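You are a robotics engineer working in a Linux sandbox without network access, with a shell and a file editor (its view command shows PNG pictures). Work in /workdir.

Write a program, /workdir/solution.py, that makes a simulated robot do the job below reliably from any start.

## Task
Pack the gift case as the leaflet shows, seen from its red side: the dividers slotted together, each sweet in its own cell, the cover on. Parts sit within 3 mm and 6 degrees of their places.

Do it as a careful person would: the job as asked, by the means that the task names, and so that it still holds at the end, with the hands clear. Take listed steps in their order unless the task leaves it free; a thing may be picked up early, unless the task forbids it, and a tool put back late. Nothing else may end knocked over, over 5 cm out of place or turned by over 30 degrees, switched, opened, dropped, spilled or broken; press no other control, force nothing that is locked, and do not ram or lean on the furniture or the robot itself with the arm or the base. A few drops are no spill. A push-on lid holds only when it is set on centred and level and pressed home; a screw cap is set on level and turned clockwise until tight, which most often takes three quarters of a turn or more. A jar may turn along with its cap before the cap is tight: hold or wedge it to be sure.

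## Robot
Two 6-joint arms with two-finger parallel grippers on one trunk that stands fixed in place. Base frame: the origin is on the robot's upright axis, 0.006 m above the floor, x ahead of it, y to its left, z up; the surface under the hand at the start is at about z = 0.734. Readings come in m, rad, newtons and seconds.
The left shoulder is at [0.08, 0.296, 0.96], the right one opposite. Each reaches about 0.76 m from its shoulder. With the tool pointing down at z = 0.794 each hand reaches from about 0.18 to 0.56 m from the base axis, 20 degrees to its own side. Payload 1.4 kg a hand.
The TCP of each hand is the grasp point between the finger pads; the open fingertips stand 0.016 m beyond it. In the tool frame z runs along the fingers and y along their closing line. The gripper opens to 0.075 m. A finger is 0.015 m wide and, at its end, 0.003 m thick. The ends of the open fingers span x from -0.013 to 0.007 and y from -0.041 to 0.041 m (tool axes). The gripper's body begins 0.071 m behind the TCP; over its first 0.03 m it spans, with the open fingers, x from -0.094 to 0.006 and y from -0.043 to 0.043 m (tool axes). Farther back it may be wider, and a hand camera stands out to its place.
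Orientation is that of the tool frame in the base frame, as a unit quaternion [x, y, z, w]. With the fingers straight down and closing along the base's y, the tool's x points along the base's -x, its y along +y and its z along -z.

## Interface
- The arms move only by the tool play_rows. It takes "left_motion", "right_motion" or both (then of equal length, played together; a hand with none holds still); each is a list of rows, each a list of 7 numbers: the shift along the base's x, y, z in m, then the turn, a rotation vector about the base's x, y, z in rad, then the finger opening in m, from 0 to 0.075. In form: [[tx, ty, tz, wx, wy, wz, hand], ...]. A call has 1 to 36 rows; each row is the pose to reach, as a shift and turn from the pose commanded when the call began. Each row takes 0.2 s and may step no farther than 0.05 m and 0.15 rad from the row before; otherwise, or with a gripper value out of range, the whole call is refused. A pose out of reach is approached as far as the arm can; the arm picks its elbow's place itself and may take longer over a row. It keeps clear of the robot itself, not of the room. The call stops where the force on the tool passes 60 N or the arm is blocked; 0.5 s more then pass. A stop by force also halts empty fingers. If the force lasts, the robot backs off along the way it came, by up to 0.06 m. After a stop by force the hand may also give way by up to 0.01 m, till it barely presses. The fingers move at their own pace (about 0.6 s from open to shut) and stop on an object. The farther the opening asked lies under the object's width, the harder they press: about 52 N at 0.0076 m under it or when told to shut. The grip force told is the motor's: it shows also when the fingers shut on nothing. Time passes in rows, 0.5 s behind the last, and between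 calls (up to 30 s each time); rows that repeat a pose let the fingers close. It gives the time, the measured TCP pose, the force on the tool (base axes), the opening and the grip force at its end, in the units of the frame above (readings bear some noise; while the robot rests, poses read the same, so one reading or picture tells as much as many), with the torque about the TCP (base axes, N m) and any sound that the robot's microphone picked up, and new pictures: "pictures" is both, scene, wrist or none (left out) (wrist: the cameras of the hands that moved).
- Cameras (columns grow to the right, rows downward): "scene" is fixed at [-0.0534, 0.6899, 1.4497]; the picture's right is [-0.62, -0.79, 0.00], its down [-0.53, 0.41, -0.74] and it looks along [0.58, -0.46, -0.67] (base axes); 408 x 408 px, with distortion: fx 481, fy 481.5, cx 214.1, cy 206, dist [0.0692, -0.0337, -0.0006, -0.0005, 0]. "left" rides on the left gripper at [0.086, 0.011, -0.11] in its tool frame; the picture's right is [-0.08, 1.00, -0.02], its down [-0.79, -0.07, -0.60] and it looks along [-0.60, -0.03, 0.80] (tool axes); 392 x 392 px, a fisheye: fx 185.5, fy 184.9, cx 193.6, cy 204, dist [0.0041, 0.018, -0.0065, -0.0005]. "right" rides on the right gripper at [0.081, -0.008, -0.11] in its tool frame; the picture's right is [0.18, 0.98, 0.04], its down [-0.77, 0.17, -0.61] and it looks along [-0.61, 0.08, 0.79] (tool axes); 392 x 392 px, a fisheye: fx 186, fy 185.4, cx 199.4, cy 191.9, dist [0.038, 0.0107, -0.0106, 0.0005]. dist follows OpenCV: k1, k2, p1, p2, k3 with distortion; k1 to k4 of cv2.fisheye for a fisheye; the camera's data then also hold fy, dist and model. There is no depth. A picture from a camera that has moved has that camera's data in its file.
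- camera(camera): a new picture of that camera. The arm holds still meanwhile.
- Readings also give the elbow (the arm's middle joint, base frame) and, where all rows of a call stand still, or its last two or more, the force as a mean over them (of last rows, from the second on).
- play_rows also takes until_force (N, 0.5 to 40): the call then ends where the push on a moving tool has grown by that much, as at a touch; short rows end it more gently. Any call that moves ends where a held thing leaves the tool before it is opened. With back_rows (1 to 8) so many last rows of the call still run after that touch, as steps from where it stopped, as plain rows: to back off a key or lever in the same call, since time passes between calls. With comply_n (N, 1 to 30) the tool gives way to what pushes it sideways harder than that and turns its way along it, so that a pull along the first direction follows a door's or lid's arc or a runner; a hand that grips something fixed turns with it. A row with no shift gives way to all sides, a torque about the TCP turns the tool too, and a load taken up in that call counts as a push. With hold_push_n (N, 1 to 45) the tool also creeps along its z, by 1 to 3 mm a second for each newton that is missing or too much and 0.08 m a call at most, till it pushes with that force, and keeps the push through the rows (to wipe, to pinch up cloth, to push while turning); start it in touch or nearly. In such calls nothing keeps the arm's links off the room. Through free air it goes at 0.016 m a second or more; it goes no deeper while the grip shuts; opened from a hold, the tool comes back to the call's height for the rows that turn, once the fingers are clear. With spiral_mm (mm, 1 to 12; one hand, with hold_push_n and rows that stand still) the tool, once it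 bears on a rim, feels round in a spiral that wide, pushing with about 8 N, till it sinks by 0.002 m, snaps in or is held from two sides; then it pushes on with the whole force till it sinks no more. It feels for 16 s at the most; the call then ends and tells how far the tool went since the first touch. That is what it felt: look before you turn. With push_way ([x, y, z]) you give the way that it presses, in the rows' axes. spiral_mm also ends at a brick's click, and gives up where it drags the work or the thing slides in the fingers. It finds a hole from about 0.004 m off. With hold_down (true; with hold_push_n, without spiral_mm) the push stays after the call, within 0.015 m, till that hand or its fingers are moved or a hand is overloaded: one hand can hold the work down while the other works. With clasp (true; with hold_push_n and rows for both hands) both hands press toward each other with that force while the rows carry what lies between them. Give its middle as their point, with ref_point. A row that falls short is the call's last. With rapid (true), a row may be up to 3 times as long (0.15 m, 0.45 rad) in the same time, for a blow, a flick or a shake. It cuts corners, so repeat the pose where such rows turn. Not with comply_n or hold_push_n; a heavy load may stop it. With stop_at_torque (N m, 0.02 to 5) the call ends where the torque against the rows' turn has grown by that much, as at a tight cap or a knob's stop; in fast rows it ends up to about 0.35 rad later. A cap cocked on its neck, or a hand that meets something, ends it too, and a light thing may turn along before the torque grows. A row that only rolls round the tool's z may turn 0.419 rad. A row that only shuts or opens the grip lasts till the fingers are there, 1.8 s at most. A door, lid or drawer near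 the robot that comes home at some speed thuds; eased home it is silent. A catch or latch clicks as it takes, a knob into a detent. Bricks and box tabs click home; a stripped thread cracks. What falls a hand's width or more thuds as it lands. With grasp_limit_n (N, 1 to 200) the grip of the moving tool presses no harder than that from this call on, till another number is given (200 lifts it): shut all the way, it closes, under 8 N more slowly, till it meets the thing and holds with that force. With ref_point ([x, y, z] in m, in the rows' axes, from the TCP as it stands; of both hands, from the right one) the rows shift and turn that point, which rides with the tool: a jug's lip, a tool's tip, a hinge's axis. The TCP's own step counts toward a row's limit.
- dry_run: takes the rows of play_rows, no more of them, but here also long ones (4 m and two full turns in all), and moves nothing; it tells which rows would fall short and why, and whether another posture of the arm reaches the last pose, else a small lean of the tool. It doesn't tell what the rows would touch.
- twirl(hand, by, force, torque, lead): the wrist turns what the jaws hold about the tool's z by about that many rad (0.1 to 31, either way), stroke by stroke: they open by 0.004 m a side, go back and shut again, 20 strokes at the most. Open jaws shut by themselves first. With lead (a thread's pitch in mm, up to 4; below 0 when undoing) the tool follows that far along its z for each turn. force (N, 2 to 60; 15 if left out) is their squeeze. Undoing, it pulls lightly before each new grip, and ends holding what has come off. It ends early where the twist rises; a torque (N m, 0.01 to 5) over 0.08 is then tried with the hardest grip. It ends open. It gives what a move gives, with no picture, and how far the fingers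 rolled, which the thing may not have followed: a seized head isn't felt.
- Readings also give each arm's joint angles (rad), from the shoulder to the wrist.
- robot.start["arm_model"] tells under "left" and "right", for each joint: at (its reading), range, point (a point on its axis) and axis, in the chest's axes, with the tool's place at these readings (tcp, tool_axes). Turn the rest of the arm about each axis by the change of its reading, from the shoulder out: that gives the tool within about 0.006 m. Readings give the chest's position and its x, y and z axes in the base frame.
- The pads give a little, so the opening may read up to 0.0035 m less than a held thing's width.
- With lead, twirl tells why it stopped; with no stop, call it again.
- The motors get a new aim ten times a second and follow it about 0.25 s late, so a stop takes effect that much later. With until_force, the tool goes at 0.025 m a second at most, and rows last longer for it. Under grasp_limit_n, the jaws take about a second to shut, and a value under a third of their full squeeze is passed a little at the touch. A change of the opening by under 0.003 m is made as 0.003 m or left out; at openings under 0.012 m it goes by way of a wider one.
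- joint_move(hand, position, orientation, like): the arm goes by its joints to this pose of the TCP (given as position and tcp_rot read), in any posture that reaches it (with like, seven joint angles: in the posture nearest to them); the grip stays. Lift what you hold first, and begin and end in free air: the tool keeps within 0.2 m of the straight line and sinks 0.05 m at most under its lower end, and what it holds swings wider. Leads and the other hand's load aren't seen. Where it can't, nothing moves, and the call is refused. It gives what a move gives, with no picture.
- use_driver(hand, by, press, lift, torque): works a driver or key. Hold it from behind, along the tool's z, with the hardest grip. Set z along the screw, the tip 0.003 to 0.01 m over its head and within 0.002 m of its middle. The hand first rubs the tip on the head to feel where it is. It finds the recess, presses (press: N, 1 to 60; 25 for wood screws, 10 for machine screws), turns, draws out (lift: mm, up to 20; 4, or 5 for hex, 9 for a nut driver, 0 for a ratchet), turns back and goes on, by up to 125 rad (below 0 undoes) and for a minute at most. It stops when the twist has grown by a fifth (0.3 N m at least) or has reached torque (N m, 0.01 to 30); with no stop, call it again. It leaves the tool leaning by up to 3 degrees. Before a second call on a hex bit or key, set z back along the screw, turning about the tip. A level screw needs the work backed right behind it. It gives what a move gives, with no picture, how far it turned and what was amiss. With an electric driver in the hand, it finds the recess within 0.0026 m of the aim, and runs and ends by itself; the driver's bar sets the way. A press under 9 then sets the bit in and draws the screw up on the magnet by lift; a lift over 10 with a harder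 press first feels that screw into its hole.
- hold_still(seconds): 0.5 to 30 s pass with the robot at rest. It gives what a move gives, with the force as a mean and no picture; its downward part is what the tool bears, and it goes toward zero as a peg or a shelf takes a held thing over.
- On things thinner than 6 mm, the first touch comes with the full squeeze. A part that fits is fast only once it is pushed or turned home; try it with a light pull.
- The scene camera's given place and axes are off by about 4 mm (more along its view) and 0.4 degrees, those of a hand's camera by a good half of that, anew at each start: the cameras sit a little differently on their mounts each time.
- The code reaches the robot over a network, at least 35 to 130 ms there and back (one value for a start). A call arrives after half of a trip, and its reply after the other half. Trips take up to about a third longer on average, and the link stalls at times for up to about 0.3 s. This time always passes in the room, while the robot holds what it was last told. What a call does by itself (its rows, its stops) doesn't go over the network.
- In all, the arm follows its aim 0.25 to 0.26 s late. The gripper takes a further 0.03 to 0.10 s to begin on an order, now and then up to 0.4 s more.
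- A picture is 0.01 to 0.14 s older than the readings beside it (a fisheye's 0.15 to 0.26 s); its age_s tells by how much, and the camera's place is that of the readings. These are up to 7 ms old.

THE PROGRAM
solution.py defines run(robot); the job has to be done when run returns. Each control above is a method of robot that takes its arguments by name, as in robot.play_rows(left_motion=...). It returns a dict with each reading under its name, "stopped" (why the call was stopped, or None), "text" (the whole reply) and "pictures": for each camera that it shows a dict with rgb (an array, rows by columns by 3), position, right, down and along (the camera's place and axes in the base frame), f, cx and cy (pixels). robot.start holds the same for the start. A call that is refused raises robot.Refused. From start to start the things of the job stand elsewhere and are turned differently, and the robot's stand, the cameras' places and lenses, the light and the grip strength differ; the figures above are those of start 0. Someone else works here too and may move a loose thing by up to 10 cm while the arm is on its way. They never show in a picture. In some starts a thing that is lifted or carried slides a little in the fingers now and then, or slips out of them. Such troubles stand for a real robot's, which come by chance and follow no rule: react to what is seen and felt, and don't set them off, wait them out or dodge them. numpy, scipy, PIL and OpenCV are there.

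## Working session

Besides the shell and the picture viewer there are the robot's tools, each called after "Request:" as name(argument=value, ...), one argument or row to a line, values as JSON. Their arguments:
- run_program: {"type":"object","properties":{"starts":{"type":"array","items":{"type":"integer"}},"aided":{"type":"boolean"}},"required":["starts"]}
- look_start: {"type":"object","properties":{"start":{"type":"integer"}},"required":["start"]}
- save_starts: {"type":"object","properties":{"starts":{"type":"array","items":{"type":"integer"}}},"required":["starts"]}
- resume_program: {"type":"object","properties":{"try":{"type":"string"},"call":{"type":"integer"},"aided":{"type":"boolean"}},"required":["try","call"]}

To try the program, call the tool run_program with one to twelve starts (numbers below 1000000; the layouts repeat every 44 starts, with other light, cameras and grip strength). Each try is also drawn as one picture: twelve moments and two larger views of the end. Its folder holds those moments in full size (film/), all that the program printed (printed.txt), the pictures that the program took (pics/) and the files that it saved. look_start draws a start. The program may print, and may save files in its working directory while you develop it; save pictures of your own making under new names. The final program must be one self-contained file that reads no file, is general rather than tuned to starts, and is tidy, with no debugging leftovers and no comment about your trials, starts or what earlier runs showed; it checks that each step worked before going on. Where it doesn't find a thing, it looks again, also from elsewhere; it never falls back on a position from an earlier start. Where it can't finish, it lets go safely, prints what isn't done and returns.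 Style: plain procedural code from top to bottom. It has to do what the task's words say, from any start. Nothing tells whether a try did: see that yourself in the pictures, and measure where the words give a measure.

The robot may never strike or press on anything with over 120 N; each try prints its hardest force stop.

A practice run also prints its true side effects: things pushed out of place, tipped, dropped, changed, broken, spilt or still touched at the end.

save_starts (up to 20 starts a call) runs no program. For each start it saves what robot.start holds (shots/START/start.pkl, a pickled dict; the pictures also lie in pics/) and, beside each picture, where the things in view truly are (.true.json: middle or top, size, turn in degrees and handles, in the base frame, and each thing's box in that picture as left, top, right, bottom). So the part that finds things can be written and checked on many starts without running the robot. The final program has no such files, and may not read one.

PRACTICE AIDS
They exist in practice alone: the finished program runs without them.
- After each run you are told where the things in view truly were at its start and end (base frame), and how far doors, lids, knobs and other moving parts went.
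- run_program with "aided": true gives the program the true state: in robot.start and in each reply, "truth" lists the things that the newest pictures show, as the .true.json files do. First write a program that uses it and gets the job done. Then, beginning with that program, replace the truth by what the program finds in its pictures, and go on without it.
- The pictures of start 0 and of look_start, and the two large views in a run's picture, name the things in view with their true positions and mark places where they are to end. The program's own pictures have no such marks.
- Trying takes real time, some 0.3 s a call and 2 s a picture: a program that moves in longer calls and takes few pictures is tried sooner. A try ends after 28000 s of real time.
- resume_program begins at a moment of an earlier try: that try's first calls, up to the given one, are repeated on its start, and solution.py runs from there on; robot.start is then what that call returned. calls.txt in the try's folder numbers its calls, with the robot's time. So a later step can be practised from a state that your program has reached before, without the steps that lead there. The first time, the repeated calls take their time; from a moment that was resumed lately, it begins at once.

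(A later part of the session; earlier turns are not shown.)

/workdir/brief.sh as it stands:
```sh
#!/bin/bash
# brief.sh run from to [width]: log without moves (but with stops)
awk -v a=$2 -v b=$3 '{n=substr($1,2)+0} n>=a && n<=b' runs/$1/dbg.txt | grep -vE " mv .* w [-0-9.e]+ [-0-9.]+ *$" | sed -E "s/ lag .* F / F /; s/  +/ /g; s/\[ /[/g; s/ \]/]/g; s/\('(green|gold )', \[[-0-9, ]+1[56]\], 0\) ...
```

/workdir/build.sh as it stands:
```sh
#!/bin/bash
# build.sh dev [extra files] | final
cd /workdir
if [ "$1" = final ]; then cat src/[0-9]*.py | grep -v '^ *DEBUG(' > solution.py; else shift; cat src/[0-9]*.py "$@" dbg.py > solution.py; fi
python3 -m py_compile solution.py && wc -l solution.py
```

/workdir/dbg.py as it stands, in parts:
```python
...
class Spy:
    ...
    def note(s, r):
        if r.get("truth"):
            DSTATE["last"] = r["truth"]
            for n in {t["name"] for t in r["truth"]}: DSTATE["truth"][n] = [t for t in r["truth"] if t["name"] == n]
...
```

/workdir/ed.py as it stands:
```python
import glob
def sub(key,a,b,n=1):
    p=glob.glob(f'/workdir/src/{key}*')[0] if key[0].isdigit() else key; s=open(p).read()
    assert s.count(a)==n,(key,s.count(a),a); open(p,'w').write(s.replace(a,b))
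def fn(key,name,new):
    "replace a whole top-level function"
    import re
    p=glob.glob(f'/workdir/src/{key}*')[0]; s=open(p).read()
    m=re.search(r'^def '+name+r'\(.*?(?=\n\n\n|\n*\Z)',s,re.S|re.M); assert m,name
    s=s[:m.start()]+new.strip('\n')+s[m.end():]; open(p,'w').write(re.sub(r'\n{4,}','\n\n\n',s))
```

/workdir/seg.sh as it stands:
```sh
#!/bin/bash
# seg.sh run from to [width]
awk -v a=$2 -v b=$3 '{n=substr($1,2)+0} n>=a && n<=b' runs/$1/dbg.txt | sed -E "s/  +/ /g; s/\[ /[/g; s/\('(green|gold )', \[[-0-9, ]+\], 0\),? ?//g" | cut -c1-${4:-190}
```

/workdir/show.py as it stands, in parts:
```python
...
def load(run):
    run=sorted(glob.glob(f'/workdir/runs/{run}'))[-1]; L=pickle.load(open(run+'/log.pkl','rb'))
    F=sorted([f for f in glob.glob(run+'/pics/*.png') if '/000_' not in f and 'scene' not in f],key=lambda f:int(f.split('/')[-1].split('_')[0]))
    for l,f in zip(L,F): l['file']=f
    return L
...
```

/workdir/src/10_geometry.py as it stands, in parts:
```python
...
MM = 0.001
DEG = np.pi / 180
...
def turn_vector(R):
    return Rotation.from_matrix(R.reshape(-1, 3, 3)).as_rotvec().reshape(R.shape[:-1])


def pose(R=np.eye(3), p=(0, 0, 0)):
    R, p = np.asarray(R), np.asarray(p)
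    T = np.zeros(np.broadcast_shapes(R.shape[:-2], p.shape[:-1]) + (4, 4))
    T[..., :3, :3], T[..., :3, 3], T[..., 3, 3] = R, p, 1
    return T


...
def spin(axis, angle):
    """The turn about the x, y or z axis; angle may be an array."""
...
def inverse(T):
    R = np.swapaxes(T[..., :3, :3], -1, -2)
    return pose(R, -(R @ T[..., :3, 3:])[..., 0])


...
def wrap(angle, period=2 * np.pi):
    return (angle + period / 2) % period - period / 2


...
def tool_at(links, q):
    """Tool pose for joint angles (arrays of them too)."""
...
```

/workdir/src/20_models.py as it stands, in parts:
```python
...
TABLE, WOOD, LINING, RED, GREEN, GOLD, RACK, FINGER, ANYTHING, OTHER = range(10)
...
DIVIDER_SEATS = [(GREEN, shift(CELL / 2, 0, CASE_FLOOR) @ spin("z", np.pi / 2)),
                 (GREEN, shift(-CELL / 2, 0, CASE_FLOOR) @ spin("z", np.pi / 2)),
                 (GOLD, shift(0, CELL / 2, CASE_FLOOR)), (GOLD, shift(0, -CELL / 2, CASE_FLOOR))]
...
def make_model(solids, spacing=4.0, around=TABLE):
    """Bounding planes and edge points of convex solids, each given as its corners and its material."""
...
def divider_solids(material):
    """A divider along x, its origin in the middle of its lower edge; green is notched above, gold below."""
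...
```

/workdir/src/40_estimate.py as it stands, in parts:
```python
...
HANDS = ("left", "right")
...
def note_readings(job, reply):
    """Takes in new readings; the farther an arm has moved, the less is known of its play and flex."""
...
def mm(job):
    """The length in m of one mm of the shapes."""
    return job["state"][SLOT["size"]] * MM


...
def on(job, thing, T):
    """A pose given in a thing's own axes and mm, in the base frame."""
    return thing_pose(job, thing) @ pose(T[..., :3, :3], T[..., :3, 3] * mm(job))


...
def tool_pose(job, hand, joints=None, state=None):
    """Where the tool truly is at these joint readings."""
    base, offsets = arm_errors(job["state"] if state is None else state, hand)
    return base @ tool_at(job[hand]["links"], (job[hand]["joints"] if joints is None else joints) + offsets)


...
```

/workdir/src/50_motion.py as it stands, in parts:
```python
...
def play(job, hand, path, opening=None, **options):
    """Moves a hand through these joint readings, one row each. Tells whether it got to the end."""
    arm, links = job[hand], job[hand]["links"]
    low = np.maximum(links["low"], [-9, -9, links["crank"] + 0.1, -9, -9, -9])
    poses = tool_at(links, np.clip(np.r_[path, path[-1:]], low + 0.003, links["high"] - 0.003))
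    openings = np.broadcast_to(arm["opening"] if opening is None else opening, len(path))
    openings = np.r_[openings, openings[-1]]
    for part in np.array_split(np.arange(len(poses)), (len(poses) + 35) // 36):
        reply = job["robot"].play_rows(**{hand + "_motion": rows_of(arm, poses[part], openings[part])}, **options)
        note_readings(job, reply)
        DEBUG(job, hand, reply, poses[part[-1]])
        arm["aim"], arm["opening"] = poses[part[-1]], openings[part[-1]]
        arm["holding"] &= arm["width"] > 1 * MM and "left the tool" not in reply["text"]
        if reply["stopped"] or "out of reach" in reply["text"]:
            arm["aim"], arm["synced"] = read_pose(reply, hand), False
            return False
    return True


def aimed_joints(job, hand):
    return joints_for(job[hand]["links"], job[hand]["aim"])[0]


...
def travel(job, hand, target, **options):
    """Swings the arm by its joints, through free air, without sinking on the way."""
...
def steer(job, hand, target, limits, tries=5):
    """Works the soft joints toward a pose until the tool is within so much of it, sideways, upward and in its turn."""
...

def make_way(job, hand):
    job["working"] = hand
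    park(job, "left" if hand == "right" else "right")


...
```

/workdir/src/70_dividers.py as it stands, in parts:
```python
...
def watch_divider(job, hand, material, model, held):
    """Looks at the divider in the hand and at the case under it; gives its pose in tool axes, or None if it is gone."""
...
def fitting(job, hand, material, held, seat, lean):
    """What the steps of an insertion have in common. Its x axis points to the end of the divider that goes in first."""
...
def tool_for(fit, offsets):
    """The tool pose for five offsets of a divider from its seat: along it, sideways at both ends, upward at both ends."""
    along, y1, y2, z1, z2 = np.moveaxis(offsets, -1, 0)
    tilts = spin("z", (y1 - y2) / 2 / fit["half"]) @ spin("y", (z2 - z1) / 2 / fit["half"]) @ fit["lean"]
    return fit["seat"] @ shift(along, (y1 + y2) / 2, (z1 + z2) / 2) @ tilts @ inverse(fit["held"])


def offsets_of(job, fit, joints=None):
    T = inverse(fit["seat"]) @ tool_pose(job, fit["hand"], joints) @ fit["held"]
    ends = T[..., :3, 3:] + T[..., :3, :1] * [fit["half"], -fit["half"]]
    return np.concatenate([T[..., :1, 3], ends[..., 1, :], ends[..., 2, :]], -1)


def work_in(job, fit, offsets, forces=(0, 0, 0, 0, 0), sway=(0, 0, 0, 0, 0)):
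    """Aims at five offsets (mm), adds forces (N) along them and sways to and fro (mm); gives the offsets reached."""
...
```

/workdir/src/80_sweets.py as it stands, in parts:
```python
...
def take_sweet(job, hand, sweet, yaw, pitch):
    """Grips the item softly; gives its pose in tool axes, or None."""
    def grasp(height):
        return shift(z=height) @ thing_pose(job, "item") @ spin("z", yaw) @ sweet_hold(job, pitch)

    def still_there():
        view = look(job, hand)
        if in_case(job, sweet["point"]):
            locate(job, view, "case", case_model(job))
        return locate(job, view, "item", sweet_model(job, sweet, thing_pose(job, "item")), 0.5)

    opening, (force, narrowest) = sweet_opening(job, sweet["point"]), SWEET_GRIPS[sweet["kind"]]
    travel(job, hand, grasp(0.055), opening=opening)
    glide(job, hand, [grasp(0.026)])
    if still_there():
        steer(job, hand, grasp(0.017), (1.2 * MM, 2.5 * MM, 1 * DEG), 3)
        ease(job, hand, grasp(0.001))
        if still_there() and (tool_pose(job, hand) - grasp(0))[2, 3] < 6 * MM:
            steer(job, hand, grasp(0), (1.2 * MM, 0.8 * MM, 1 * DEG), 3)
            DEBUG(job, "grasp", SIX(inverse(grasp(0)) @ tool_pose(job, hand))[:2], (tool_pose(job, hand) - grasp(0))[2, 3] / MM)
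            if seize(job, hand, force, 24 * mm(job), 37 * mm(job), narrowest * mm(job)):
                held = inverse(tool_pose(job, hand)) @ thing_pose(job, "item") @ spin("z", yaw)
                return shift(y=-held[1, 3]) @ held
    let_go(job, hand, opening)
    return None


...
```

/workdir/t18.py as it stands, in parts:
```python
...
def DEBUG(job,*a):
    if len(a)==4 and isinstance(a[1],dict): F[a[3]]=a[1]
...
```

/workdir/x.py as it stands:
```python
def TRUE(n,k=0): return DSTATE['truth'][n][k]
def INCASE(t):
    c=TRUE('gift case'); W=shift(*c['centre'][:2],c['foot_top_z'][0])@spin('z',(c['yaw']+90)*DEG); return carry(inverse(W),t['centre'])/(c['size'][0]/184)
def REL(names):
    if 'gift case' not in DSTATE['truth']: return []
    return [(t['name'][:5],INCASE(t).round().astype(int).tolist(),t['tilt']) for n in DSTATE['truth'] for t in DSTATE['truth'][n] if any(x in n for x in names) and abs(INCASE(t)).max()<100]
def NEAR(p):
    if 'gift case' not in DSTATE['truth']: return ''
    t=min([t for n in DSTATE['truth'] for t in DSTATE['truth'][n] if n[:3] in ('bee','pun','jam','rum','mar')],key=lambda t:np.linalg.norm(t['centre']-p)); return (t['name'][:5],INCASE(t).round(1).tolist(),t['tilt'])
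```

Request:
run_program(
  starts=[20,7,25,9,36,0,34,2],
  aided=true,
)

```text
start 20: the program ran to its end; ended at 392 s after 142 calls; force stops 0; side effects: none; picture: runs/017_start20/film.png
truly, at the start (base frame, m): green divider middle [0.353, -0.297, 0.745], turned -89.0 degrees; gold divider middle [0.409, -0.296, 0.745], turned -89.0 degrees; green divider middle [0.381, -0.296, 0.745], turned -89.0 degrees; gold divider middle [0.437, -0.295, 0.745], turned -89.0 degrees; beehive sweet middle [0.554, 0.279, 0.749], turned -80.0 degrees; punch cake middle [0.497, 0.173, 0.747], turned 172.0 degrees; jam biscuit middle [0.402, 0.307, 0.745], turned -15.0 degrees; rum ball middle [0.546, 0.204, 0.748], turned 143.0 degrees; marzipan dome middle [0.456, 0.315, 0.748], turned 38.0 degrees; punch cake middle [0.452, 0.236, 0.747], turned -47.0 degrees; jam biscuit middle [0.395, 0.198, 0.745], turned 105.0 degrees; rum ball middle [0.391, 0.246, 0.748], turned -149.0 degrees; beehive sweet middle [0.45, 0.165, 0.749], turned -13.0 degrees; clear cover middle [0.553, -0.323, 0.752], turned -92.0 degrees; gift case middle [0.466, -0.061, 0.743], turned -90.0 degrees; divider rack middle [0.395, -0.296, 0.736], turned -89.0 degrees
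truly, at the end (base frame, m): green divider middle [0.488, -0.056, 0.747], turned -88.0 degrees; gold divider middle [0.409, -0.296, 0.745], turned -89.0 degrees; green divider middle [0.381, -0.296, 0.745], turned -89.0 degrees; gold divider middle [0.437, -0.296, 0.745], turned -89.0 degrees; beehive sweet middle [0.554, 0.279, 0.749], turned -80.0 degrees; punch cake middle [0.497, 0.173, 0.747], turned 172.0 degrees; jam biscuit middle [0.402, 0.307, 0.745], turned -15.0 degrees; rum ball middle [0.546, 0.204, 0.748], turned 143.0 degrees; marzipan dome middle [0.456, 0.315, 0.748], turned 38.0 degrees; punch cake middle [0.452, 0.236, 0.747], turned -47.0 degrees; jam biscuit middle [0.395, 0.198, 0.745], turned 105.0 degrees; rum ball middle [0.391, 0.246, 0.748], turned -149.0 degrees; beehive sweet middle [0.45, 0.165, 0.749], turned -13.0 degrees; clear cover middle [0.553, -0.323, 0.752], turned -92.0 degrees; divider rack middle [0.395, -0.296, 0.736], turned -89.0 degrees; sweets tray middle [0.467, 0.241, 0.735], turned -99.0 degrees
Stopped: a divider could not be found, taken or slotted in. Not done: green divider, green divider, gold divider, gold divider, back row of sweets, middle row of sweets, front row of sweets, last check of the packing, cover.

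start 7: the program ran to its end; ended at 1237 s after 730 calls; force stops 0; side effects: none; picture: runs/017_start7/film.png
truly, at the start (base frame, m): green divider middle [0.502, -0.185, 0.75], turned -79.0 degrees; gold divider middle [0.561, -0.173, 0.75], turned -79.0 degrees; green divider middle [0.531, -0.179, 0.75], turned -79.0 degrees; gold divider middle [0.59, -0.167, 0.75], turned -79.0 degrees; beehive sweet middle [0.595, 0.468, 0.753], turned 169.0 degrees; punch cake middle [0.69, 0.372, 0.752], turned 167.0 degrees; jam biscuit middle [0.594, 0.315, 0.75], turned -43.0 degrees; rum ball middle [0.545, 0.31, 0.753], turned -2.0 degrees; marzipan dome middle [0.542, 0.454, 0.752], turned -77.0 degrees; punch cake middle [0.529, 0.399, 0.752], turned 46.0 degrees; jam biscuit middle [0.699, 0.448, 0.75], turned -155.0 degrees; rum ball middle [0.649, 0.316, 0.753], turned -30.0 degrees; beehive sweet middle [0.612, 0.371, 0.753], turned 75.0 degrees; clear cover middle [0.745, -0.196, 0.758], turned -76.0 degrees; divider rack middle [0.546, -0.176, 0.74], turned -79.0 degrees
truly, at the end (base frame, m): green divider middle [0.61, 0.101, 0.749], turned -87.0 degrees; gold divider middle [0.581, 0.127, 0.749], turned 3.0 degrees; green divider middle [0.555, 0.097, 0.749], turned -87.0 degrees; gold divider middle [0.584, 0.071, 0.749], turned -176.0 degrees; beehive sweet middle [0.53, 0.042, 0.754], turned 109.0 degrees; punch cake middle [0.581, 0.045, 0.753], turned 160.0 degrees; jam biscuit middle [0.641, 0.047, 0.751], turned -43.0 degrees; rum ball middle [0.54, 0.084, 0.762], turned -37.0 degrees; marzipan dome middle [0.582, 0.099, 0.753], turned -145.0 degrees; punch cake middle [0.638, 0.102, 0.753], turned 30.0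 degrees; jam biscuit middle [0.699, 0.448, 0.75], turned -155.0 degrees; rum ball middle [0.517, 0.103, 0.754], turned -63.0 degrees; beehive sweet middle [0.634, 0.158, 0.754], turned 60.0 degrees; clear cover middle [0.745, -0.196, 0.758], turned -76.0 degrees; sweets tray middle [0.612, 0.386, 0.738], turned -97.0 degrees
Stopped: a sweet could not be found, reached or set in its cell. Not done: front row of sweets, last check of the packing, cover.

start 25: the program ran to its end; ended at 380 s after 162 calls; force stops 0; side effects: none; picture: runs/017_start25/film.png
truly, at the start (base frame, m): green divider middle [0.323, -0.102, 0.759], turned -107.0 degrees; gold divider middle [0.38, -0.119, 0.759], turned -107.0 degrees; green divider middle [0.351, -0.11, 0.759], turned -107.0 degrees; gold divider middle [0.408, -0.127, 0.759], turned -107.0 degrees; beehive sweet middle [0.534, -0.127, 0.762], turned -161.0 degrees; punch cake middle [0.66, -0.31, 0.76], turned 30.0 degrees; jam biscuit middle [0.649, -0.233, 0.758], turned -143.0 degrees; rum ball middle [0.597, -0.166, 0.761], turned 74.0 degrees; marzipan dome middle [0.579, -0.292, 0.761], turned 151.0 degrees; punch cake middle [0.545, -0.187, 0.76], turned 146.0 degrees; jam biscuit middle [0.513, -0.256, 0.758], turned -170.0 degrees; rum ball middle [0.667, -0.146, 0.761], turned -139.0 degrees; beehive sweet middle [0.6, -0.219, 0.762], turned -12.0 degrees; clear cover middle [0.44, 0.373, 0.766], turned 7.0 degrees; divider rack middle [0.365, -0.115, 0.749], turned -107.0 degrees; gift case middle [0.458, 0.13, 0.756], turned -83.0 degrees
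truly, at the end (base frame, m): green divider middle [0.484, 0.133, 0.758], turned -84.0 degrees; gold divider middle [0.454, 0.157, 0.758], turned 7.0 degrees; green divider middle [0.429, 0.127, 0.758], turned -84.0 degrees; gold divider middle [0.46, 0.102, 0.758], turned 7.0 degrees; beehive sweet middle [0.534, -0.127, 0.762], turned -161.0 degrees; punch cake middle [0.66, -0.31, 0.76], turned 30.0 degrees; jam biscuit middle [0.649, -0.233, 0.758], turned -143.0 degrees; rum ball middle [0.597, -0.166, 0.761], turned 74.0 degrees; marzipan dome middle [0.579, -0.292, 0.761], turned 151.0 degrees; punch cake middle [0.545, -0.187, 0.76], turned 146.0 degrees; jam biscuit middle [0.513, -0.256, 0.758], turned -170.0 degrees; rum ball middle [0.667, -0.146, 0.761], turned -139.0 degrees; beehive sweet middle [0.6, -0.219, 0.762], turned -12.0 degrees; clear cover middle [0.44, 0.373, 0.766], turned 7.0 degrees; divider rack middle [0.363, -0.114, 0.749], turned -107.0 degrees; gift case middle [0.457, 0.13, 0.756], turned -84.0 degrees
Stopped: row 1 steps farther than a row can; nothing moved. Not done: back row of sweets, middle row of sweets, front row of sweets, last check of the packing, cover.

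start 9: the program ran to its end; ended at 366 s after 162 calls; force stops 0; side effects: none; picture: runs/017_start9/film.png
truly, at the start (base frame, m): green divider middle [0.373, -0.323, 0.757], turned -111.0 degrees; gold divider middle [0.432, -0.345, 0.757], turned -111.0 degrees; green divider middle [0.402, -0.334, 0.757], turned -111.0 degrees; gold divider middle [0.461, -0.356, 0.757], turned -111.0 degrees; beehive sweet middle [0.504, 0.214, 0.76], turned 63.0 degrees; punch cake middle [0.496, 0.101, 0.758], turned 113.0 degrees; jam biscuit middle [0.453, 0.244, 0.756], turned -49.0 degrees; rum ball middle [0.536, 0.143, 0.76], turned -63.0 degrees; marzipan dome middle [0.44, 0.089, 0.759], turned 70.0 degrees; punch cake middle [0.459, 0.164, 0.758], turned 36.0 degrees; jam biscuit middle [0.376, 0.141, 0.756], turned -45.0 degrees; rum ball middle [0.42, 0.197, 0.76], turned -111.0 degrees; beehive sweet middle [0.566, 0.202, 0.76], turned -168.0 degrees; clear cover middle [0.616, -0.388, 0.765], turned -100.0 degrees; gift case middle [0.538, -0.111, 0.755], turned -93.0 degrees; divider rack middle [0.417, -0.34, 0.747], turned -111.0 degrees
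truly, at the end (base frame, m): green divider middle [0.568, -0.113, 0.756], turned 88.0 degrees; gold divider middle [0.539, -0.082, 0.756], turned 177.0 degrees; green divider middle [0.509, -0.11, 0.756], turned -93.0 degrees; gold divider middle [0.537, -0.141, 0.756], turned 177.0 degrees; beehive sweet middle [0.504, 0.214, 0.76], turned 63.0 degrees; punch cake middle [0.496, 0.101, 0.758], turned 113.0 degrees; jam biscuit middle [0.453, 0.244, 0.756], turned -49.0 degrees; rum ball middle [0.536, 0.143, 0.76], turned -63.0 degrees; marzipan dome middle [0.44, 0.089, 0.759], turned 70.0 degrees; punch cake middle [0.459, 0.164, 0.758], turned 36.0 degrees; jam biscuit middle [0.376, 0.141, 0.756], turned -45.0 degrees; rum ball middle [0.42, 0.197, 0.76], turned -111.0 degrees; beehive sweet middle [0.566, 0.202, 0.76], turned -168.0 degrees; clear cover middle [0.616, -0.388, 0.765], turned -100.0 degrees; divider rack middle [0.415, -0.339, 0.747], turned -111.0 degrees; sweets tray middle [0.472, 0.164, 0.744], turned -114.0 degrees
Stopped: row 1 steps farther than a row can; nothing moved. Not done: back row of sweets, middle row of sweets, front row of sweets, last check of the packing, cover.

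start 36: the program ran to its end; ended at 334 s after 156 calls; force stops 0; side effects: none; picture: runs/017_start36/film.png
truly, at the start (base frame, m): green divider middle [0.414, -0.208, 0.752], turned -93.0 degrees; gold divider middle [0.472, -0.212, 0.752], turned -93.0 degrees; green divider middle [0.443, -0.21, 0.752], turned -93.0 degrees; gold divider middle [0.501, -0.213, 0.752], turned -93.0 degrees; beehive sweet middle [0.532, 0.439, 0.755], turned 33.0 degrees; punch cake middle [0.64, 0.411, 0.753], turned -130.0 degrees; jam biscuit middle [0.471, 0.44, 0.751], turned 179.0 degrees; rum ball middle [0.636, 0.33, 0.754], turned 112.0 degrees; marzipan dome middle [0.454, 0.296, 0.754], turned -180.0 degrees; punch cake middle [0.559, 0.256, 0.753], turned -107.0 degrees; jam biscuit middle [0.458, 0.362, 0.751], turned -166.0 degrees; rum ball middle [0.615, 0.247, 0.754], turned -63.0 degrees; beehive sweet middle [0.547, 0.334, 0.755], turned 171.0 degrees; clear cover middle [0.653, -0.279, 0.759], turned -76.0 degrees; divider rack middle [0.457, -0.211, 0.742], turned -93.0 degrees; gift case middle [0.598, 0.049, 0.749], turned -94.0 degrees
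truly, at the end (base frame, m): green divider middle [0.624, 0.047, 0.751], turned -94.0 degrees; gold divider middle [0.599, 0.077, 0.751], turned -4.0 degrees; green divider middle [0.57, 0.052, 0.751], turned -94.0 degrees; gold divider middle [0.499, -0.213, 0.752], turned -92.0 degrees; beehive sweet middle [0.532, 0.439, 0.755], turned 33.0 degrees; punch cake middle [0.64, 0.411, 0.753], turned -130.0 degrees; jam biscuit middle [0.471, 0.44, 0.751], turned 179.0 degrees; rum ball middle [0.636, 0.33, 0.754], turned 112.0 degrees; marzipan dome middle [0.454, 0.296, 0.754], turned -180.0 degrees; punch cake middle [0.559, 0.256, 0.753], turned -107.0 degrees; jam biscuit middle [0.458, 0.362, 0.751], turned -166.0 degrees; rum ball middle [0.615, 0.247, 0.754], turned -63.0 degrees; beehive sweet middle [0.547, 0.334, 0.755], turned 171.0 degrees; clear cover middle [0.653, -0.279, 0.759], turned -76.0 degrees; divider rack middle [0.455, -0.211, 0.742], turned -92.0 degrees; sweets tray middle [0.547, 0.345, 0.74], turned -92.0 degrees
Stopped: a divider could not be found, taken or slotted in. Not done: gold divider, back row of sweets, middle row of sweets, front row of sweets, last check of the packing, cover.

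start 0: the program ran to its end; ended at 634 s after 378 calls; force stops 0; side effects: none; picture: runs/017_start0/film.png
truly, at the start (base frame, m): green divider middle [0.441, -0.13, 0.749], turned -83.0 degrees; gold divider middle [0.499, -0.123, 0.749], turned -83.0 degrees; green divider middle [0.47, -0.126, 0.749], turned -83.0 degrees; gold divider middle [0.528, -0.119, 0.749], turned -83.0 degrees; beehive sweet middle [0.296, 0.398, 0.752], turned 42.0 degrees; punch cake middle [0.481, 0.285, 0.751], turned 52.0 degrees; jam biscuit middle [0.392, 0.391, 0.749], turned -2.0 degrees; rum ball middle [0.312, 0.263, 0.752], turned 33.0 degrees; marzipan dome middle [0.342, 0.325, 0.752], turned 34.0 degrees; punch cake middle [0.37, 0.273, 0.751], turned -133.0 degrees; jam biscuit middle [0.454, 0.346, 0.749], turned 59.0 degrees; rum ball middle [0.458, 0.414, 0.752], turned 134.0 degrees; beehive sweet middle [0.402, 0.335, 0.752], turned 142.0 degrees; clear cover middle [0.68, -0.239, 0.756], turned 86.0 degrees; sweets tray middle [0.389, 0.344, 0.738], turned -82.0 degrees; divider rack middle [0.484, -0.125, 0.74], turned -83.0 degrees
truly, at the end (base frame, m): green divider middle [0.57, 0.092, 0.748], turned -84.0 degrees; gold divider middle [0.541, 0.116, 0.748], turned 7.0 degrees; green divider middle [0.517, 0.086, 0.748], turned -84.0 degrees; gold divider middle [0.546, 0.062, 0.748], turned -174.0 degrees; beehive sweet middle [0.296, 0.398, 0.752], turned 42.0 degrees; punch cake middle [0.598, 0.094, 0.752], turned 14.0 degrees; jam biscuit middle [0.392, 0.391, 0.749], turned -2.0 degrees; rum ball middle [0.312, 0.263, 0.752], turned 33.0 degrees; marzipan dome middle [0.342, 0.325, 0.752], turned 34.0 degrees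; punch cake middle [0.37, 0.273, 0.751], turned -133.0 degrees; jam biscuit middle [0.603, 0.042, 0.75], turned 22.0 degrees; rum ball middle [0.458, 0.414, 0.752], turned 134.0 degrees; beehive sweet middle [0.402, 0.335, 0.752], turned 142.0 degrees; clear cover middle [0.68, -0.239, 0.756], turned 86.0 degrees; sweets tray middle [0.389, 0.344, 0.738], turned -82.0 degrees
Stopped: a sweet could not be found, reached or set in its cell. Not done: back row of sweets, middle row of sweets, front row of sweets, last check of the packing, cover.

start 34: the program ran to its end; ended at 370 s after 159 calls; force stops 0; side effects: none; picture: runs/017_start34/film.png
truly, at the start (base frame, m): green divider middle [0.374, -0.379, 0.755], turned -76.0 degrees; gold divider middle [0.436, -0.364, 0.755], turned -76.0 degrees; green divider middle [0.405, -0.371, 0.755], turned -76.0 degrees; gold divider middle [0.466, -0.356, 0.755], turned -76.0 degrees; beehive sweet middle [0.578, 0.238, 0.758], turned -119.0 degrees; punch cake middle [0.588, 0.134, 0.757], turned 138.0 degrees; jam biscuit middle [0.509, 0.23, 0.755], turned 29.0 degrees; rum ball middle [0.639, 0.155, 0.758], turned -43.0 degrees; marzipan dome middle [0.663, 0.111, 0.757], turned 77.0 degrees; punch cake middle [0.487, 0.159, 0.757], turned 103.0 degrees; jam biscuit middle [0.525, 0.084, 0.755], turned 50.0 degrees; rum ball middle [0.637, 0.269, 0.758], turned 26.0 degrees; beehive sweet middle [0.552, 0.187, 0.758], turned -85.0 degrees; clear cover middle [0.63, -0.348, 0.763], turned -90.0 degrees; divider rack middle [0.42, -0.367, 0.745], turned -76.0 degrees; gift case middle [0.549, -0.113, 0.753], turned -93.0 degrees
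truly, at the end (base frame, m): green divider middle [0.577, -0.113, 0.754], turned 87.0 degrees; gold divider middle [0.549, -0.082, 0.754], turned -3.0 degrees; green divider middle [0.518, -0.11, 0.754], turned -93.0 degrees; gold divider middle [0.546, -0.14, 0.754], turned 177.0 degrees; beehive sweet middle [0.578, 0.238, 0.758], turned -119.0 degrees; punch cake middle [0.588, 0.134, 0.757], turned 138.0 degrees; jam biscuit middle [0.509, 0.23, 0.755], turned 29.0 degrees; rum ball middle [0.639, 0.155, 0.758], turned -43.0 degrees; marzipan dome middle [0.663, 0.111, 0.757], turned 77.0 degrees; punch cake middle [0.487, 0.159, 0.757], turned 103.0 degrees; jam biscuit middle [0.525, 0.084, 0.755], turned 50.0 degrees; rum ball middle [0.637, 0.269, 0.758], turned 26.0 degrees; beehive sweet middle [0.552, 0.187, 0.758], turned -85.0 degrees; clear cover middle [0.63, -0.348, 0.763], turned -90.0 degrees; divider rack middle [0.42, -0.367, 0.745], turned -76.0 degrees
Stopped: row 1 steps farther than a row can; nothing moved. Not done: back row of sweets, middle row of sweets, front row of sweets, last check of the packing, cover.

start 2: the program ran to its end; ended at 459 s after 186 calls; force stops 0; side effects: none; picture: runs/017_start2/film.png
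truly, at the start (base frame, m): green divider middle [0.507, -0.271, 0.763], turned -82.0 degrees; gold divider middle [0.565, -0.263, 0.763], turned -82.0 degrees; green divider middle [0.536, -0.267, 0.763], turned -82.0 degrees; gold divider middle [0.594, -0.259, 0.763], turned -82.0 degrees; beehive sweet middle [0.477, 0.352, 0.766], turned 151.0 degrees; punch cake middle [0.606, 0.236, 0.765], turned -104.0 degrees; jam biscuit middle [0.545, 0.218, 0.763], turned -140.0 degrees; rum ball middle [0.444, 0.274, 0.766], turned 42.0 degrees; marzipan dome middle [0.402, 0.301, 0.765], turned 70.0 degrees; punch cake middle [0.533, 0.353, 0.765], turned -147.0 degrees; jam biscuit middle [0.46, 0.19, 0.763], turned -79.0 degrees; rum ball middle [0.552, 0.309, 0.766], turned 77.0 degrees; beehive sweet middle [0.511, 0.254, 0.766], turned -147.0 degrees; clear cover middle [0.727, -0.235, 0.771], turned -90.0 degrees; sweets tray middle [0.505, 0.279, 0.751], turned -65.0 degrees; divider rack middle [0.551, -0.265, 0.753], turned -82.0 degrees
truly, at the end (base frame, m): green divider middle [0.61, 0.016, 0.762], turned 94.0 degrees; gold divider middle [0.58, 0.042, 0.762], turned 4.0 degrees; green divider middle [0.555, 0.013, 0.762], turned 94.0 degrees; gold divider middle [0.585, -0.013, 0.762], turned 4.0 degrees; beehive sweet middle [0.477, 0.352, 0.766], turned 151.0 degrees; punch cake middle [0.606, 0.236, 0.765], turned -104.0 degrees; jam biscuit middle [0.545, 0.218, 0.763], turned -140.0 degrees; rum ball middle [0.444, 0.274, 0.766], turned 42.0 degrees; marzipan dome middle [0.402, 0.301, 0.765], turned 70.0 degrees; punch cake middle [0.533, 0.353, 0.765], turned -147.0 degrees; jam biscuit middle [0.46, 0.19, 0.763], turned -79.0 degrees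; rum ball middle [0.552, 0.309, 0.766], turned 77.0 degrees; beehive sweet middle [0.511, 0.254, 0.766], turned -147.0 degrees; clear cover middle [0.727, -0.235, 0.771], turned -90.0 degrees; sweets tray middle [0.505, 0.279, 0.751], turned -65.0 degrees; divider rack middle [0.548, -0.266, 0.753], turned -82.0 degrees
Stopped: row 1 steps farther than a row can; nothing moved. Not done: back row of sweets, middle row of sweets, front row of sweets, last check of the packing, cover.
```

```bash
cd /workdir && grep -v "sweet 1\|cpu" runs/017_start25/dbg.txt | tail -8 | cut -c1-420; echo; ./brief.sh 017_start20 44 80 | cut -c1-150 | head -40; echo;  ./brief.sh 017_start36 125 160 | cut -c1-150 | head -30
```

```text
[154] plan left 8.337 [ 40.   -38.55   6.45] [0. 0. 0.]
[155]   mv l travel<take_sweet [527.3 255.2 922.4] lag [-1.1  1.7  1.3] [-5 -6  4  2 -6 -5] F [5.1, -1.4, 1.2] w 0.0464 0.2 
[156]   mv l travel<take_sweet [562.6  -6.9 851. ] lag [ 42.4 114.8  28. ] [-182 -128   92  125   27  -24] F [-1.1, 5.1, 1.6] w 0.0461 0 
[157]   mv l glide<take_sweet [562.6  -6.9 851.1] lag [ 44.2 117.3  57.2] [-186 -163   43  208   26  -25] F [-0.6, 5.3, 0.3] w 0.0461 0 
[158]   fit item 0.92 65 [-3.77 -0.48  3.19 -0.06 -0.02 -0.12]
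[161]   mv l travel<park [242.7 426.9 994.4] lag [ -7.9 -22.4  -5.8] [ 26 -83 106 -31 -45   1] F [0.4, 0.8, 0.1] w 0.0464 0 
[162]   mv r travel<park [ 253.  -450.7  998.4] lag [ 1.9 -1.2 -1.7] [ 2  7 -1 -7  2  1] F [1.4, -0.3, 1.4] w 0.0749 0.2 
[162] END [('gift ', [0, 0, 13], 0), ('gold ', [0, 28, 15], 1), ('gold ', [0, -29, 15], 0), ('green', [28, 0, 15], 0), ('green', [-29, 0, 15], 0)]

[45] fit held 0.9 60 [0.17 -0.2 -0.0 0.1 -0.0 -0.2]
[45] fit case 0.65 495 [2.5 0.7 -1.2 0.2 -0.0 0.0]
[45] try
[46] now [-5. 0. 0. 22.59 34.5] [0 0 0 0 0] [-4.6 -1.5 -1.1 26.1 36.0]
[49] now [-4.37 0.0 -0.4 10.9 25.9]
[50] now [0. 0. 0. 10.59 24.5] [0. 2. 0.6 0. 0.] [1.2 -5.1 -4.8 12.9 25.6]
[51] now [0.5 0. 0. 10.59 16.5] [0 0 2 0 0] [2.9 -1.5 -2.8 12.8 18.6]
[52] now [0. 0. 0. 10.59 24.5] [0. 3. 1. 0. 0.] [1.6 -6.2 -5.2 12.0 23.3]
[53] now [0.5 0. 0. 10.59 16.5] [0 0 3 0 0] [4.3 -0.9 -2.4 13.1 18.5]
[54] now [0. 0. 0. 10.59 24.5] [0. 4. 1.3 0. 0.] [1.8 -5.7 -4.8 12.7 24.4]
[55] now [0.5 0. 0. 10.59 16.5] [0 0 4 0 0] [5.4 -6.1 -8.0 12.7 17.8]
[55] result False [('green', [33, 0, 33], 3)]
[57] fit held 0.87 60 [0.2 -0.1 0.0 0.0 0. 0.0]
[57] fit case 0.6 499 [-0.01 1.8 -0.4 0.3 0.1 0.2]
[57] try
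[58] now [-5. 0. 0. 22.59 34.5] [0 0 0 0 0] [-5.6 -2.5 -1.7 24.3 35.0]
[60] now [-3.58 0.4 -0.3 11.5 25.7]
[61] now [0. 0. 0. 10.59 24.5] [0. 2. 0.6 0. 0.] [1.2 -4.7 -4.4 9.5 21.9]
[62] now [0.5 0. 0. 10.59 16.5] [0 0 2 0 0] [2.9 -1.3 -2.0 13. 19.3]
[63] now [0. 0. 0. 10.59 24.5] [0. 3. 1. 0. 0.] [1.3 -4.2 -3.2 11.0 22.3]
[64] now [0.5 0. 0. 10.59 16.5] [0 0 3 0 0] [4.8 -2.8 -5.1 13.5 18.5]
[65] now [0. 0. 0. 10.59 24.5] [0. 4. 1.3 0. 0.] [1.9 -6.0 -5.1 11.0 22.6]
[66] now [0.5 0. 0. 10.59 16.5] [0 0 4 0 0] [5.8 -7.4 -7.8 11.2 15.5]
[66] result True [('green', [33, 1, 31], 3)]
[67] now [0. 0. 0. 6.39 6.3] [0. 0. 0. 0. 0.] [3.7 -8.8 -8.7 10. 9.8]
[68] now [0. 4. 4. 2.93 2.9] [0. 0. 0. 0. 0.] [4.4 -8.9 -8.9 9.8 8.1]
[69] now [0. 4. 4. 2. 2.] [0.5 1. 1. 0. 0.] [4.78 -8.4 -8.8 7.7 5.5]
[70] now [0. 4. 4. 0. 0.] [0.5 1. 1. 0. 0.] [5.21 -8.1 -8.7 6.9 4.3]
[71] now [0. 4. 4. 0. 0.] [0.5 1. 1. 0. 0.] [5.46 -8. -8.1 5.8 2.8]
[73] fit held 0.8 126 [-0.24 -0.2 -0.0 -0.2 0.0 -0.9]
[73] fit case 0.32 500 [-4.1 -0.2 4.1 -0.0 0.3 0.0]
[73] try
[74] now [-5. 0. 0. 22.59 34.5] [0 0 0 0 0] [-6.2 -2.6 -1.3 23.7 34.9]
[78] now [-6.48 -0.6 -0.4 11.6 28.2]
[79] now [0. 0. 0. 10.59 24.5] [0. 2. 0.6 0. 0.] [3.9 -3.6 -3.7 13.6 25.3]
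[80] now [0.5 0. 0. 10.59 16.5] [0 0 2 0 0] [7.3 3.4 1.1 6.0 8.8]
[80] result True [('green', [42, 1, 25], 2)]

[125] now [0. 0. 0. 11.48 19.4] [2 0 0 0 0] [-3.1 -0.3 -0.0 4.6 14.3]
[126] now [0. 0. 0. 4.74 8.7] [0. 2.5 2.5 0. 0.] [-1.9 0.8 0.9 -1.2 4.6]
[126] result True [('gold ', [-1, 29, 19], 2)]
[127] now [0 0 0 0 0] [0. 0. 0. 0. 0.] [-1.26 0.1 0.1 -2.2 -0.7]
[132] fit case 0.7 686 [-1.44 0.7 -0.1 0.3 0.0 0.1]
[132] fit held 0.35 177 [0.0 -0.5 2. -1.3 -0.6 -0.0]
[132] inspect 0.3503 [0.01 -0.5 2. -1.3 -0.6 -0.0] []
[134] fit case 0.5 660 [-0.89 0.2 0.2 0.1 0.0 0.1]
[134] fit held 0.73 273 [0.3 0.2 -2.8 0.3 0.4 0.0]
[134] inspect 0.7326 [0.38 -0.3 -0.8 -1.0 -0.1 0.0] []
[134] STEP gold divider
[134] plan right 3.582 [-61.24 0. 23.5 0. 145.0 0.] [0. 0. 0. 0.]
[137] find rack 0.979 0.4548 -0.2152 -0.03491
[137] fit rack 0.85 161 [0.1 -0.0 -3.0 -0.1 0.3 -0.4]
[137] slots {}
[139] find rack 0.9856 0.4571 -0.2144 -0.03491
[139] fit rack 0.84 161 [-0.3 0.3 -0.1 -0.1 0.2 -0.4]
[139] slots {}
[141] find rack 0.9859 0.4576 -0.214 -0.03491
[141] fit rack 0.83 161 [0.4 -0.2 0.0 -0.0 0.1 -0.5]
[141] slots {}
[143] find rack 0.9866 0.4581 -0.2141 -0.03491
[143] fit rack 0.86 161 [-0.1 0.2 0.1 -0.1 0.1 -0.5]
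[143] slots {}
[145] find rack 0.9872 0.4583 -0.2137 -0.03491
[145] fit rack 0.8 160 [-0.36 -0.1 0.2 -0.0 0.1 -0.5]
[145] slots {}
[147] find rack 0.9893 0.4581 -0.2138 -0.03491
[147] fit rack 0.78 154 [0.2 -0.1 0.3 -0.0 0.0 -0.5]
[147] slots {}
```

```bash
cd /workdir && cat > t20.py <<'EOF'
import re,sys
for d in sys.argv[1:]:
    print(d[5:]); row=None; step=''
    for l in open(d+'/dbg.txt'):
        if 'STEP' in l: step=l; n=0
        if 'green' not in step: continue
        if '] plan' in l: plan=l.split()[2][0]+' '+' '.join(re.findall(r'-?[\d.]+',l.split('[',2)[2])[k][:4] for k in (0,4,9))
        if l.endswith('] try\n'): row=[l.split()[0],plan]; n+=1
        elif row and '] now' in l: row.append(','.join(str(round(float(x))) for x in l.rsplit('[',1)[1].strip(']\n').split()))
        elif row and '] result' in l:
            if n<3: print('  ',*row[:2],*row[3:],l.split()[2],re.findall(r'\[[-\d, ]+\]',l)[1:])
            row=None
EOF
python3 t20.py runs/016_start{20,25,36,7,9} runs/017*;  ./seg.sh 017_start20 46 53 170
```

```text
016_start20
   [45] r -2.7 170. 0. -5,1,0,13,26 1,-2,-2,14,24 4,2,1,8,10 True ['[28, 1, 26]']
   [73] r -1.3 175. 0. -5,1,1,13,25 0,-4,-3,14,25 2,1,0,14,18 3,-8,-6,15,22 4,1,0,9,10 True ['[28, -1, 15]', '[-27, 0, 28]']
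016_start25
   [48] l -1.3 175. 0. -5,-1,0,14,27 1,-1,-1,15,25 3,-5,-5,9,11 True ['[26, -1, 25]']
   [77] l -2.7 170. 0. -5,-1,0,13,26 0,-4,-4,14,24 3,-2,-2,17,20 2,-1,-1,15,24 3,-6,-6,12,14 True ['[28, 1, 15]', '[-31, 0, 28]']
016_start36
   [48] l -61. 145. 12. -4,0,0,18,28 3,-3,-4,17,25 7,-1,-2,19,19 5,-1,-3,16,22 7,0,-1,17,18 True ['[27, 1, 35]']
   [78] l -61. 145. 0. -5,0,0,15,28 3,0,-1,12,22 6,0,0,7,6 True ['[27, 0, 16]', '[-29, 1, 23]']
016_start7
   [48] l -9.1 145. 5. -5,1,1,13,26 2,-2,-2,15,26 5,-1,-3,17,20 3,-2,-2,17,25 7,13,10,8,7 True ['[22, 2, 24]']
   [64] l -9.1 145. 5. -5,0,0,16,28 2,-1,-2,16,26 5,12,9,8,7 True ['[22, 2, 24]']
   [96] l -9.1 145. 0. -5,0,-1,16,29 4,-1,0,17,26 5,-7,-6,10,13 True ['[28, 0, 15]', '[-31, 0, 28]']
016_start9
   [46] r 2.78 -170 0. -4,0,0,16,29 3,-2,-1,17,26 5,11,8,9,11 True ['[24, 1, 26]']
   [76] r -1.3 175. 0. -4,0,0,16,28 0,-3,-2,17,27 4,2,1,11,12 True ['[28, 0, 15]', '[-28, 0, 28]']
017_start0
   [47] l -8. 150. 0. -4,1,1,12,27 4,-1,0,14,26 5,-7,-6,7,12 True ['[26, -1, 26]']
   [77] l -9.1 145. 0. -5,-1,-1,10,26 4,-3,-2,13,25 4,-7,-6,8,13 True ['[27, 1, 15]', '[-30, 0, 27]']
017_start2
   [46] r 58.1 -160 14. -5,-1,-1,18,26 3,0,1,17,24 9,4,5,20,17 9,3,7,21,25 0,2,4,25,36 -5,-2,-3,10,22 3,0,1,16,26 6,1,1,17,20 3,1,2,16,24 6,1,0,17,19 3,1,2,16,25 6,1,1,16,20 False ['[28, 0, 36]']
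   [67] r 58.1 -160 14. -6,0,-1,18,28 3,0,2,19,26 6,1,1,16,14 True ['[27, -1, 33]']
   [97] r 57.9 -160 1. -5,1,2,12,27 2,-1,0,13,27 5,1,2,13,18 3,0,1,12,23 5,0,0,4,6 True ['[29, 0, 15]', '[-28, 0, 22]']
017_start20
   [45] r -2.7 170. 0. -4,0,0,11,26 1,-5,-5,13,26 3,-2,-3,13,19 2,-6,-5,12,23 4,-1,-2,13,19 2,-6,-5,13,24 5,-6,-8,13,18 False ['[33, 0, 33]']
   [57] r -2.7 170. 0. -4,0,0,12,26 1,-5,-4,10,22 3,-1,-2,13,19 1,-4,-3,11,22 5,-3,-5,14,19 2,-6,-5,11,23 6,-7,-8,11,16 True ['[33, 1, 31]']
017_start25
   [48] l -1.3 175. 0. -5,0,0,12,28 2,-2,-1,12,26 4,-5,-5,8,12 True ['[26, -1, 25]']
   [77] l -2.7 170. 0. -4,1,1,12,27 0,-1,-2,12,26 1,-2,-2,13,20 2,-3,-3,13,25 2,-6,-6,7,12 True ['[28, 0, 15]', '[-31, 0, 25]']
017_start34
   [46] r 5.47 -160 0. -5,0,0,10,26 3,-2,-2,17,29 4,6,4,5,11 True ['[26, 0, 23]']
   [79] r -1.3 175. 0. -3,-1,-1,12,27 2,-3,-3,13,25 3,2,1,7,11 True ['[27, -1, 15]', '[-29, 0, 25]']
017_start36
   [48] l -61. 145. 12. -4,0,0,17,26 4,-4,-5,20,28 12,-4,-6,20,16 12,-7,-9,20,23 1,0,-2,23,33 -5,0,0,14,26 0,-3,-2,16,26 4,0,-1,15,18 3,-1,-1,15,23 6,-1,-3,14,14 True ['[26, 1, 32]']
   [91] l -61. 145. 0. -5,1,0,10,25 2,0,-1,10,23 5,0,-1,3,7 True ['[29, 0, 16]', '[-28, 1, 22]']
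017_start7
   [47] l -62. 145. 3. -5,-2,-1,7,22 9,-1,1,18,29 -1,-4,-2,22,34 -7,-1,-2,6,24 10,-2,0,13,25 -2,-5,-3,17,30 -5,0,-1,5,26 9,-4,-2,10,25 False ['[35, -5, 33]']
   [67] l -62. 145. 3. -4,1,1,11,26 3,-1,0,10,22 5,-2,-3,12,18 True ['[27, 1, 33]']
   [123] l -62. 145. 0. -5,-1,-1,13,27 7,-2,-1,16,27 4,-3,-2,10,15 True ['[29, -1, 15]', '[-28, -2, 29]']
017_start9
   [46] r 2.78 -170 0. -5,1,0,12,27 0,0,1,13,26 2,-1,-2,14,21 3,-1,1,16,26 4,12,9,4,10 True ['[23, 1, 23]']
   [79] r -1.3 175. 0. -5,1,1,14,28 2,-2,-2,14,26 4,3,2,8,11 True ['[28, 0, 15]', '[-29, 0, 26]']
[46] mv r work_in<enter_grooves [498.6 -66.6 791.8] lag [1.1 -0.1 2.5] [-4 -11 11 -8 -8 -2] F [-1.3, -1.5, 0.3] w 0.0022 50.3 
[46] now [-5. 0. 0. 22.59 34.59] [0 0 0 0 0] [-4.65 -1.5 -1.19 26.1 36.08]
[47] mv r steer<enter_grooves [496.8 -67.1 779.9] lag [0.4 -1. 1. ] [-4 -5 5 -2 -6 -1] F [-7.1, -4.4, -0.2] w 0.0022 49.7 
[48] mv r steer<enter_grooves [498.8 -65.4 780.2] lag [1.9 -0.1 2.1] [-5 -4 -3 -1 -9 1] F [4.1, 2.8, -0.9] w 0.0022 49.6 
[49] mv r steer<enter_grooves [497.5 -65.5 779.2] lag [1.8 0.3 2.2] [-4 -2 -7 2 -8 -2] F [-1.6, -0.2, 0.3] w 0.0022 49.5 
[49] now [-4.37 0.04 -0.46 10.94 25.9 ]
[50] mv r work_in<enter_grooves [501.9 -60.3 780.1] lag [3. -12.8 0.6] [-14 6 -11 23 31 -2] F [4.7, 1.7, -1.1] w 0.0022 50.8 
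[50] now [0. 0. 0. 10.59 24.59] [0. 2. 0.67 0. 0. ] [1.22 -5.18 -4.81 12.98 25.67]
[51] mv r work_in<enter_grooves [499.3 -59.7 776.4] lag [4.1 -8.2 6.7] [-7 -4 -18 27 33 -6] F [-6.9, -5.0, 2.2] w 0.0022 49.9 
[51] now [0.5 0. 0. 10.59 16.59] [0 0 2 0 0] [2.99 -1.52 -2.84 12.85 18.6 ]
[52] mv r work_in<enter_grooves [502.7 -60. 778.5] lag [3. -11.2 -1. ] [-13 4 -1 10 28 0] F [2.6, -0.2, 1.0] w 0.0022 49.7 
[52] now [0. 0. 0. 10.59 24.59] [0. 3. 1. 0. 0.] [1.67 -6.27 -5.29 12.09 23.38]
[53] mv r work_in<enter_grooves [498.7 -58.3 776.6] lag [3.5 -6.6 6.8] [-4 -7 -11 20 30 -5] F [-0.9, -1.2, 1.9] w 0.0022 50.1 
[53] now [0.5 0. 0. 10.59 16.59] [0 0 3 0 0] [4.35 -0.9 -2.43 13.12 18.59]
```

```bash
cd /workdir && python3 - <<'EOF'
from ed import *
sub('80','''    travel(job, hand, grasp(0.055), opening=opening)
''','''    make_way(job, hand)
    travel(job, hand, grasp(0.055), opening=opening)
''')
sub('50','''    poses = tool_at(links, np.clip(np.r_[path, path[-1:]], low + 0.003, links["high"] - 0.003))
    openings = np.broadcast_to(arm["opening"] if opening is None else opening, len(path))
    openings = np.r_[openings, openings[-1]]
    for part in np.array_split(np.arange(len(poses)), (len(poses) + 35) // 36):
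        reply = job["robot"].play_rows(**{hand + "_motion": rows_of(arm, poses[part], openings[part])}, **options)
        note_readings(job, reply)
        DEBUG(job, hand, reply, poses[part[-1]])
        arm["aim"], arm["opening"] = poses[part[-1]], openings[part[-1]]
''','''    run_up = np.linspace(aimed_joints(job, hand), path[0], int(abs(path[0] - aimed_joints(job, hand)).max() / 0.02) + 2)[1:-1]
    poses = tool_at(links, np.clip(np.r_[run_up, path, path[-1:]], low + 0.003, links["high"] - 0.003))
    arm["opening"] = arm["opening"] if opening is None else min(opening, 0.075)
    for part in np.array_split(poses, (len(poses) + 35) // 36):
        reply = job["robot"].play_rows(**{hand + "_motion": rows_of(arm, part)}, **options)
        note_readings(job, reply)
        DEBUG(job, hand, reply, part[-1])
        arm["aim"] = part[-1]
''')
fn('50','rows_of','''
def rows_of(arm, poses):
    aim = arm["aim"]
    turns = turn_vector(poses[:, :3, :3] @ aim[:3, :3].T)
    return np.c_[poses[:, :3, 3] - aim[:3, 3], turns, np.full(len(poses), arm["opening"])].tolist()
''')
EOF
cat > res.py <<'EOF'
def RESUME(robot,run,call):
    import pickle
    L=pickle.load(open(f'/workdir/runs/{run}/log.pkl','rb')); job=[l for l in L if l['call']==call][0]['job']; job['robot']=robot
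    for l in L:
        if l['call']<=call and l['truth']: robot.note({'truth':l['truth']})
    for h in HANDS: job[h].setdefault('holding',job[h]['opening']==0)
    DSTATE['call']=call
    return job
def FINE(name):
    t=min(DSTATE['truth'][name],key=lambda t:abs(INCASE(t)).max()); c=TRUE('gift case')
    return INCASE(t).round(1),round(float(wrap(t['yaw']-c['yaw'],90)),1),t['tilt'],((np.array(t['foot_top_z'])-c['foot_top_z'][0])/(c['size'][0]/184)).round(1),(np.array(c['centre'])*1000).round(1)
EOF
cat > x2.py <<'EOF'
def run(robot):
    job=RESUME(robot,'017_start20',45); hand='right'
    L=pickle.load(open('/workdir/runs/017_start20/log.pkl','rb')); T=[l for l in L if l['call']==45][0]['fits'][0][3]
    held=job[hand]['mount']@pose(T[:3,:3],T[:3,3]*mm(job)/MM)
    model = make_model(divider_solids(GREEN), 2, ANYTHING); seat=DIVIDER_SEATS[0][1]
    if (inverse(on(job,'case',seat))@tool_pose(job,hand)@held)[0,0]<0: seat=seat@spin('z',np.pi)
    held=watch_divider(job,hand,GREEN,model,held); fit=fitting(job,hand,GREEN,held,seat,0); rim=19.8
    print([t for t in DSTATE['last'] if 'green' in t['name'] or 'case' in t['name']])
    def P(*a): print(*a,(offsets_of(job,fit)/MM).round(1),*FINE('green divider'))
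    def S(o): steer(job,hand,tool_for(fit,np.array(o)*MM),(0.7*MM,1*MM,0.4*DEG),5); P('steer',o)
    for y in (10,0):
        S([-5,y,y,rim+4,rim+10]); S([-5,y,y,rim-9,rim+6])
        for f in (0,0.5,1,2,3):
            work_in(job,fit,[0,y,y,rim-9,rim+6],[f,0,0,0,0]); P('F',f)
        S([-5,y,y,rim-9,rim+6]); S([-5,y,y,rim+4,rim+10])
    S([0,10,10,rim+3,rim+3])
    for f in (0,0.5,1,2):
        work_in(job,fit,[0,10,10,rim-1,rim-1],[0,0,0,-f,-f]); P('down',f)
EOF
./build.sh dev x.py res.py x2.py
```

```text
1753 solution.py
```

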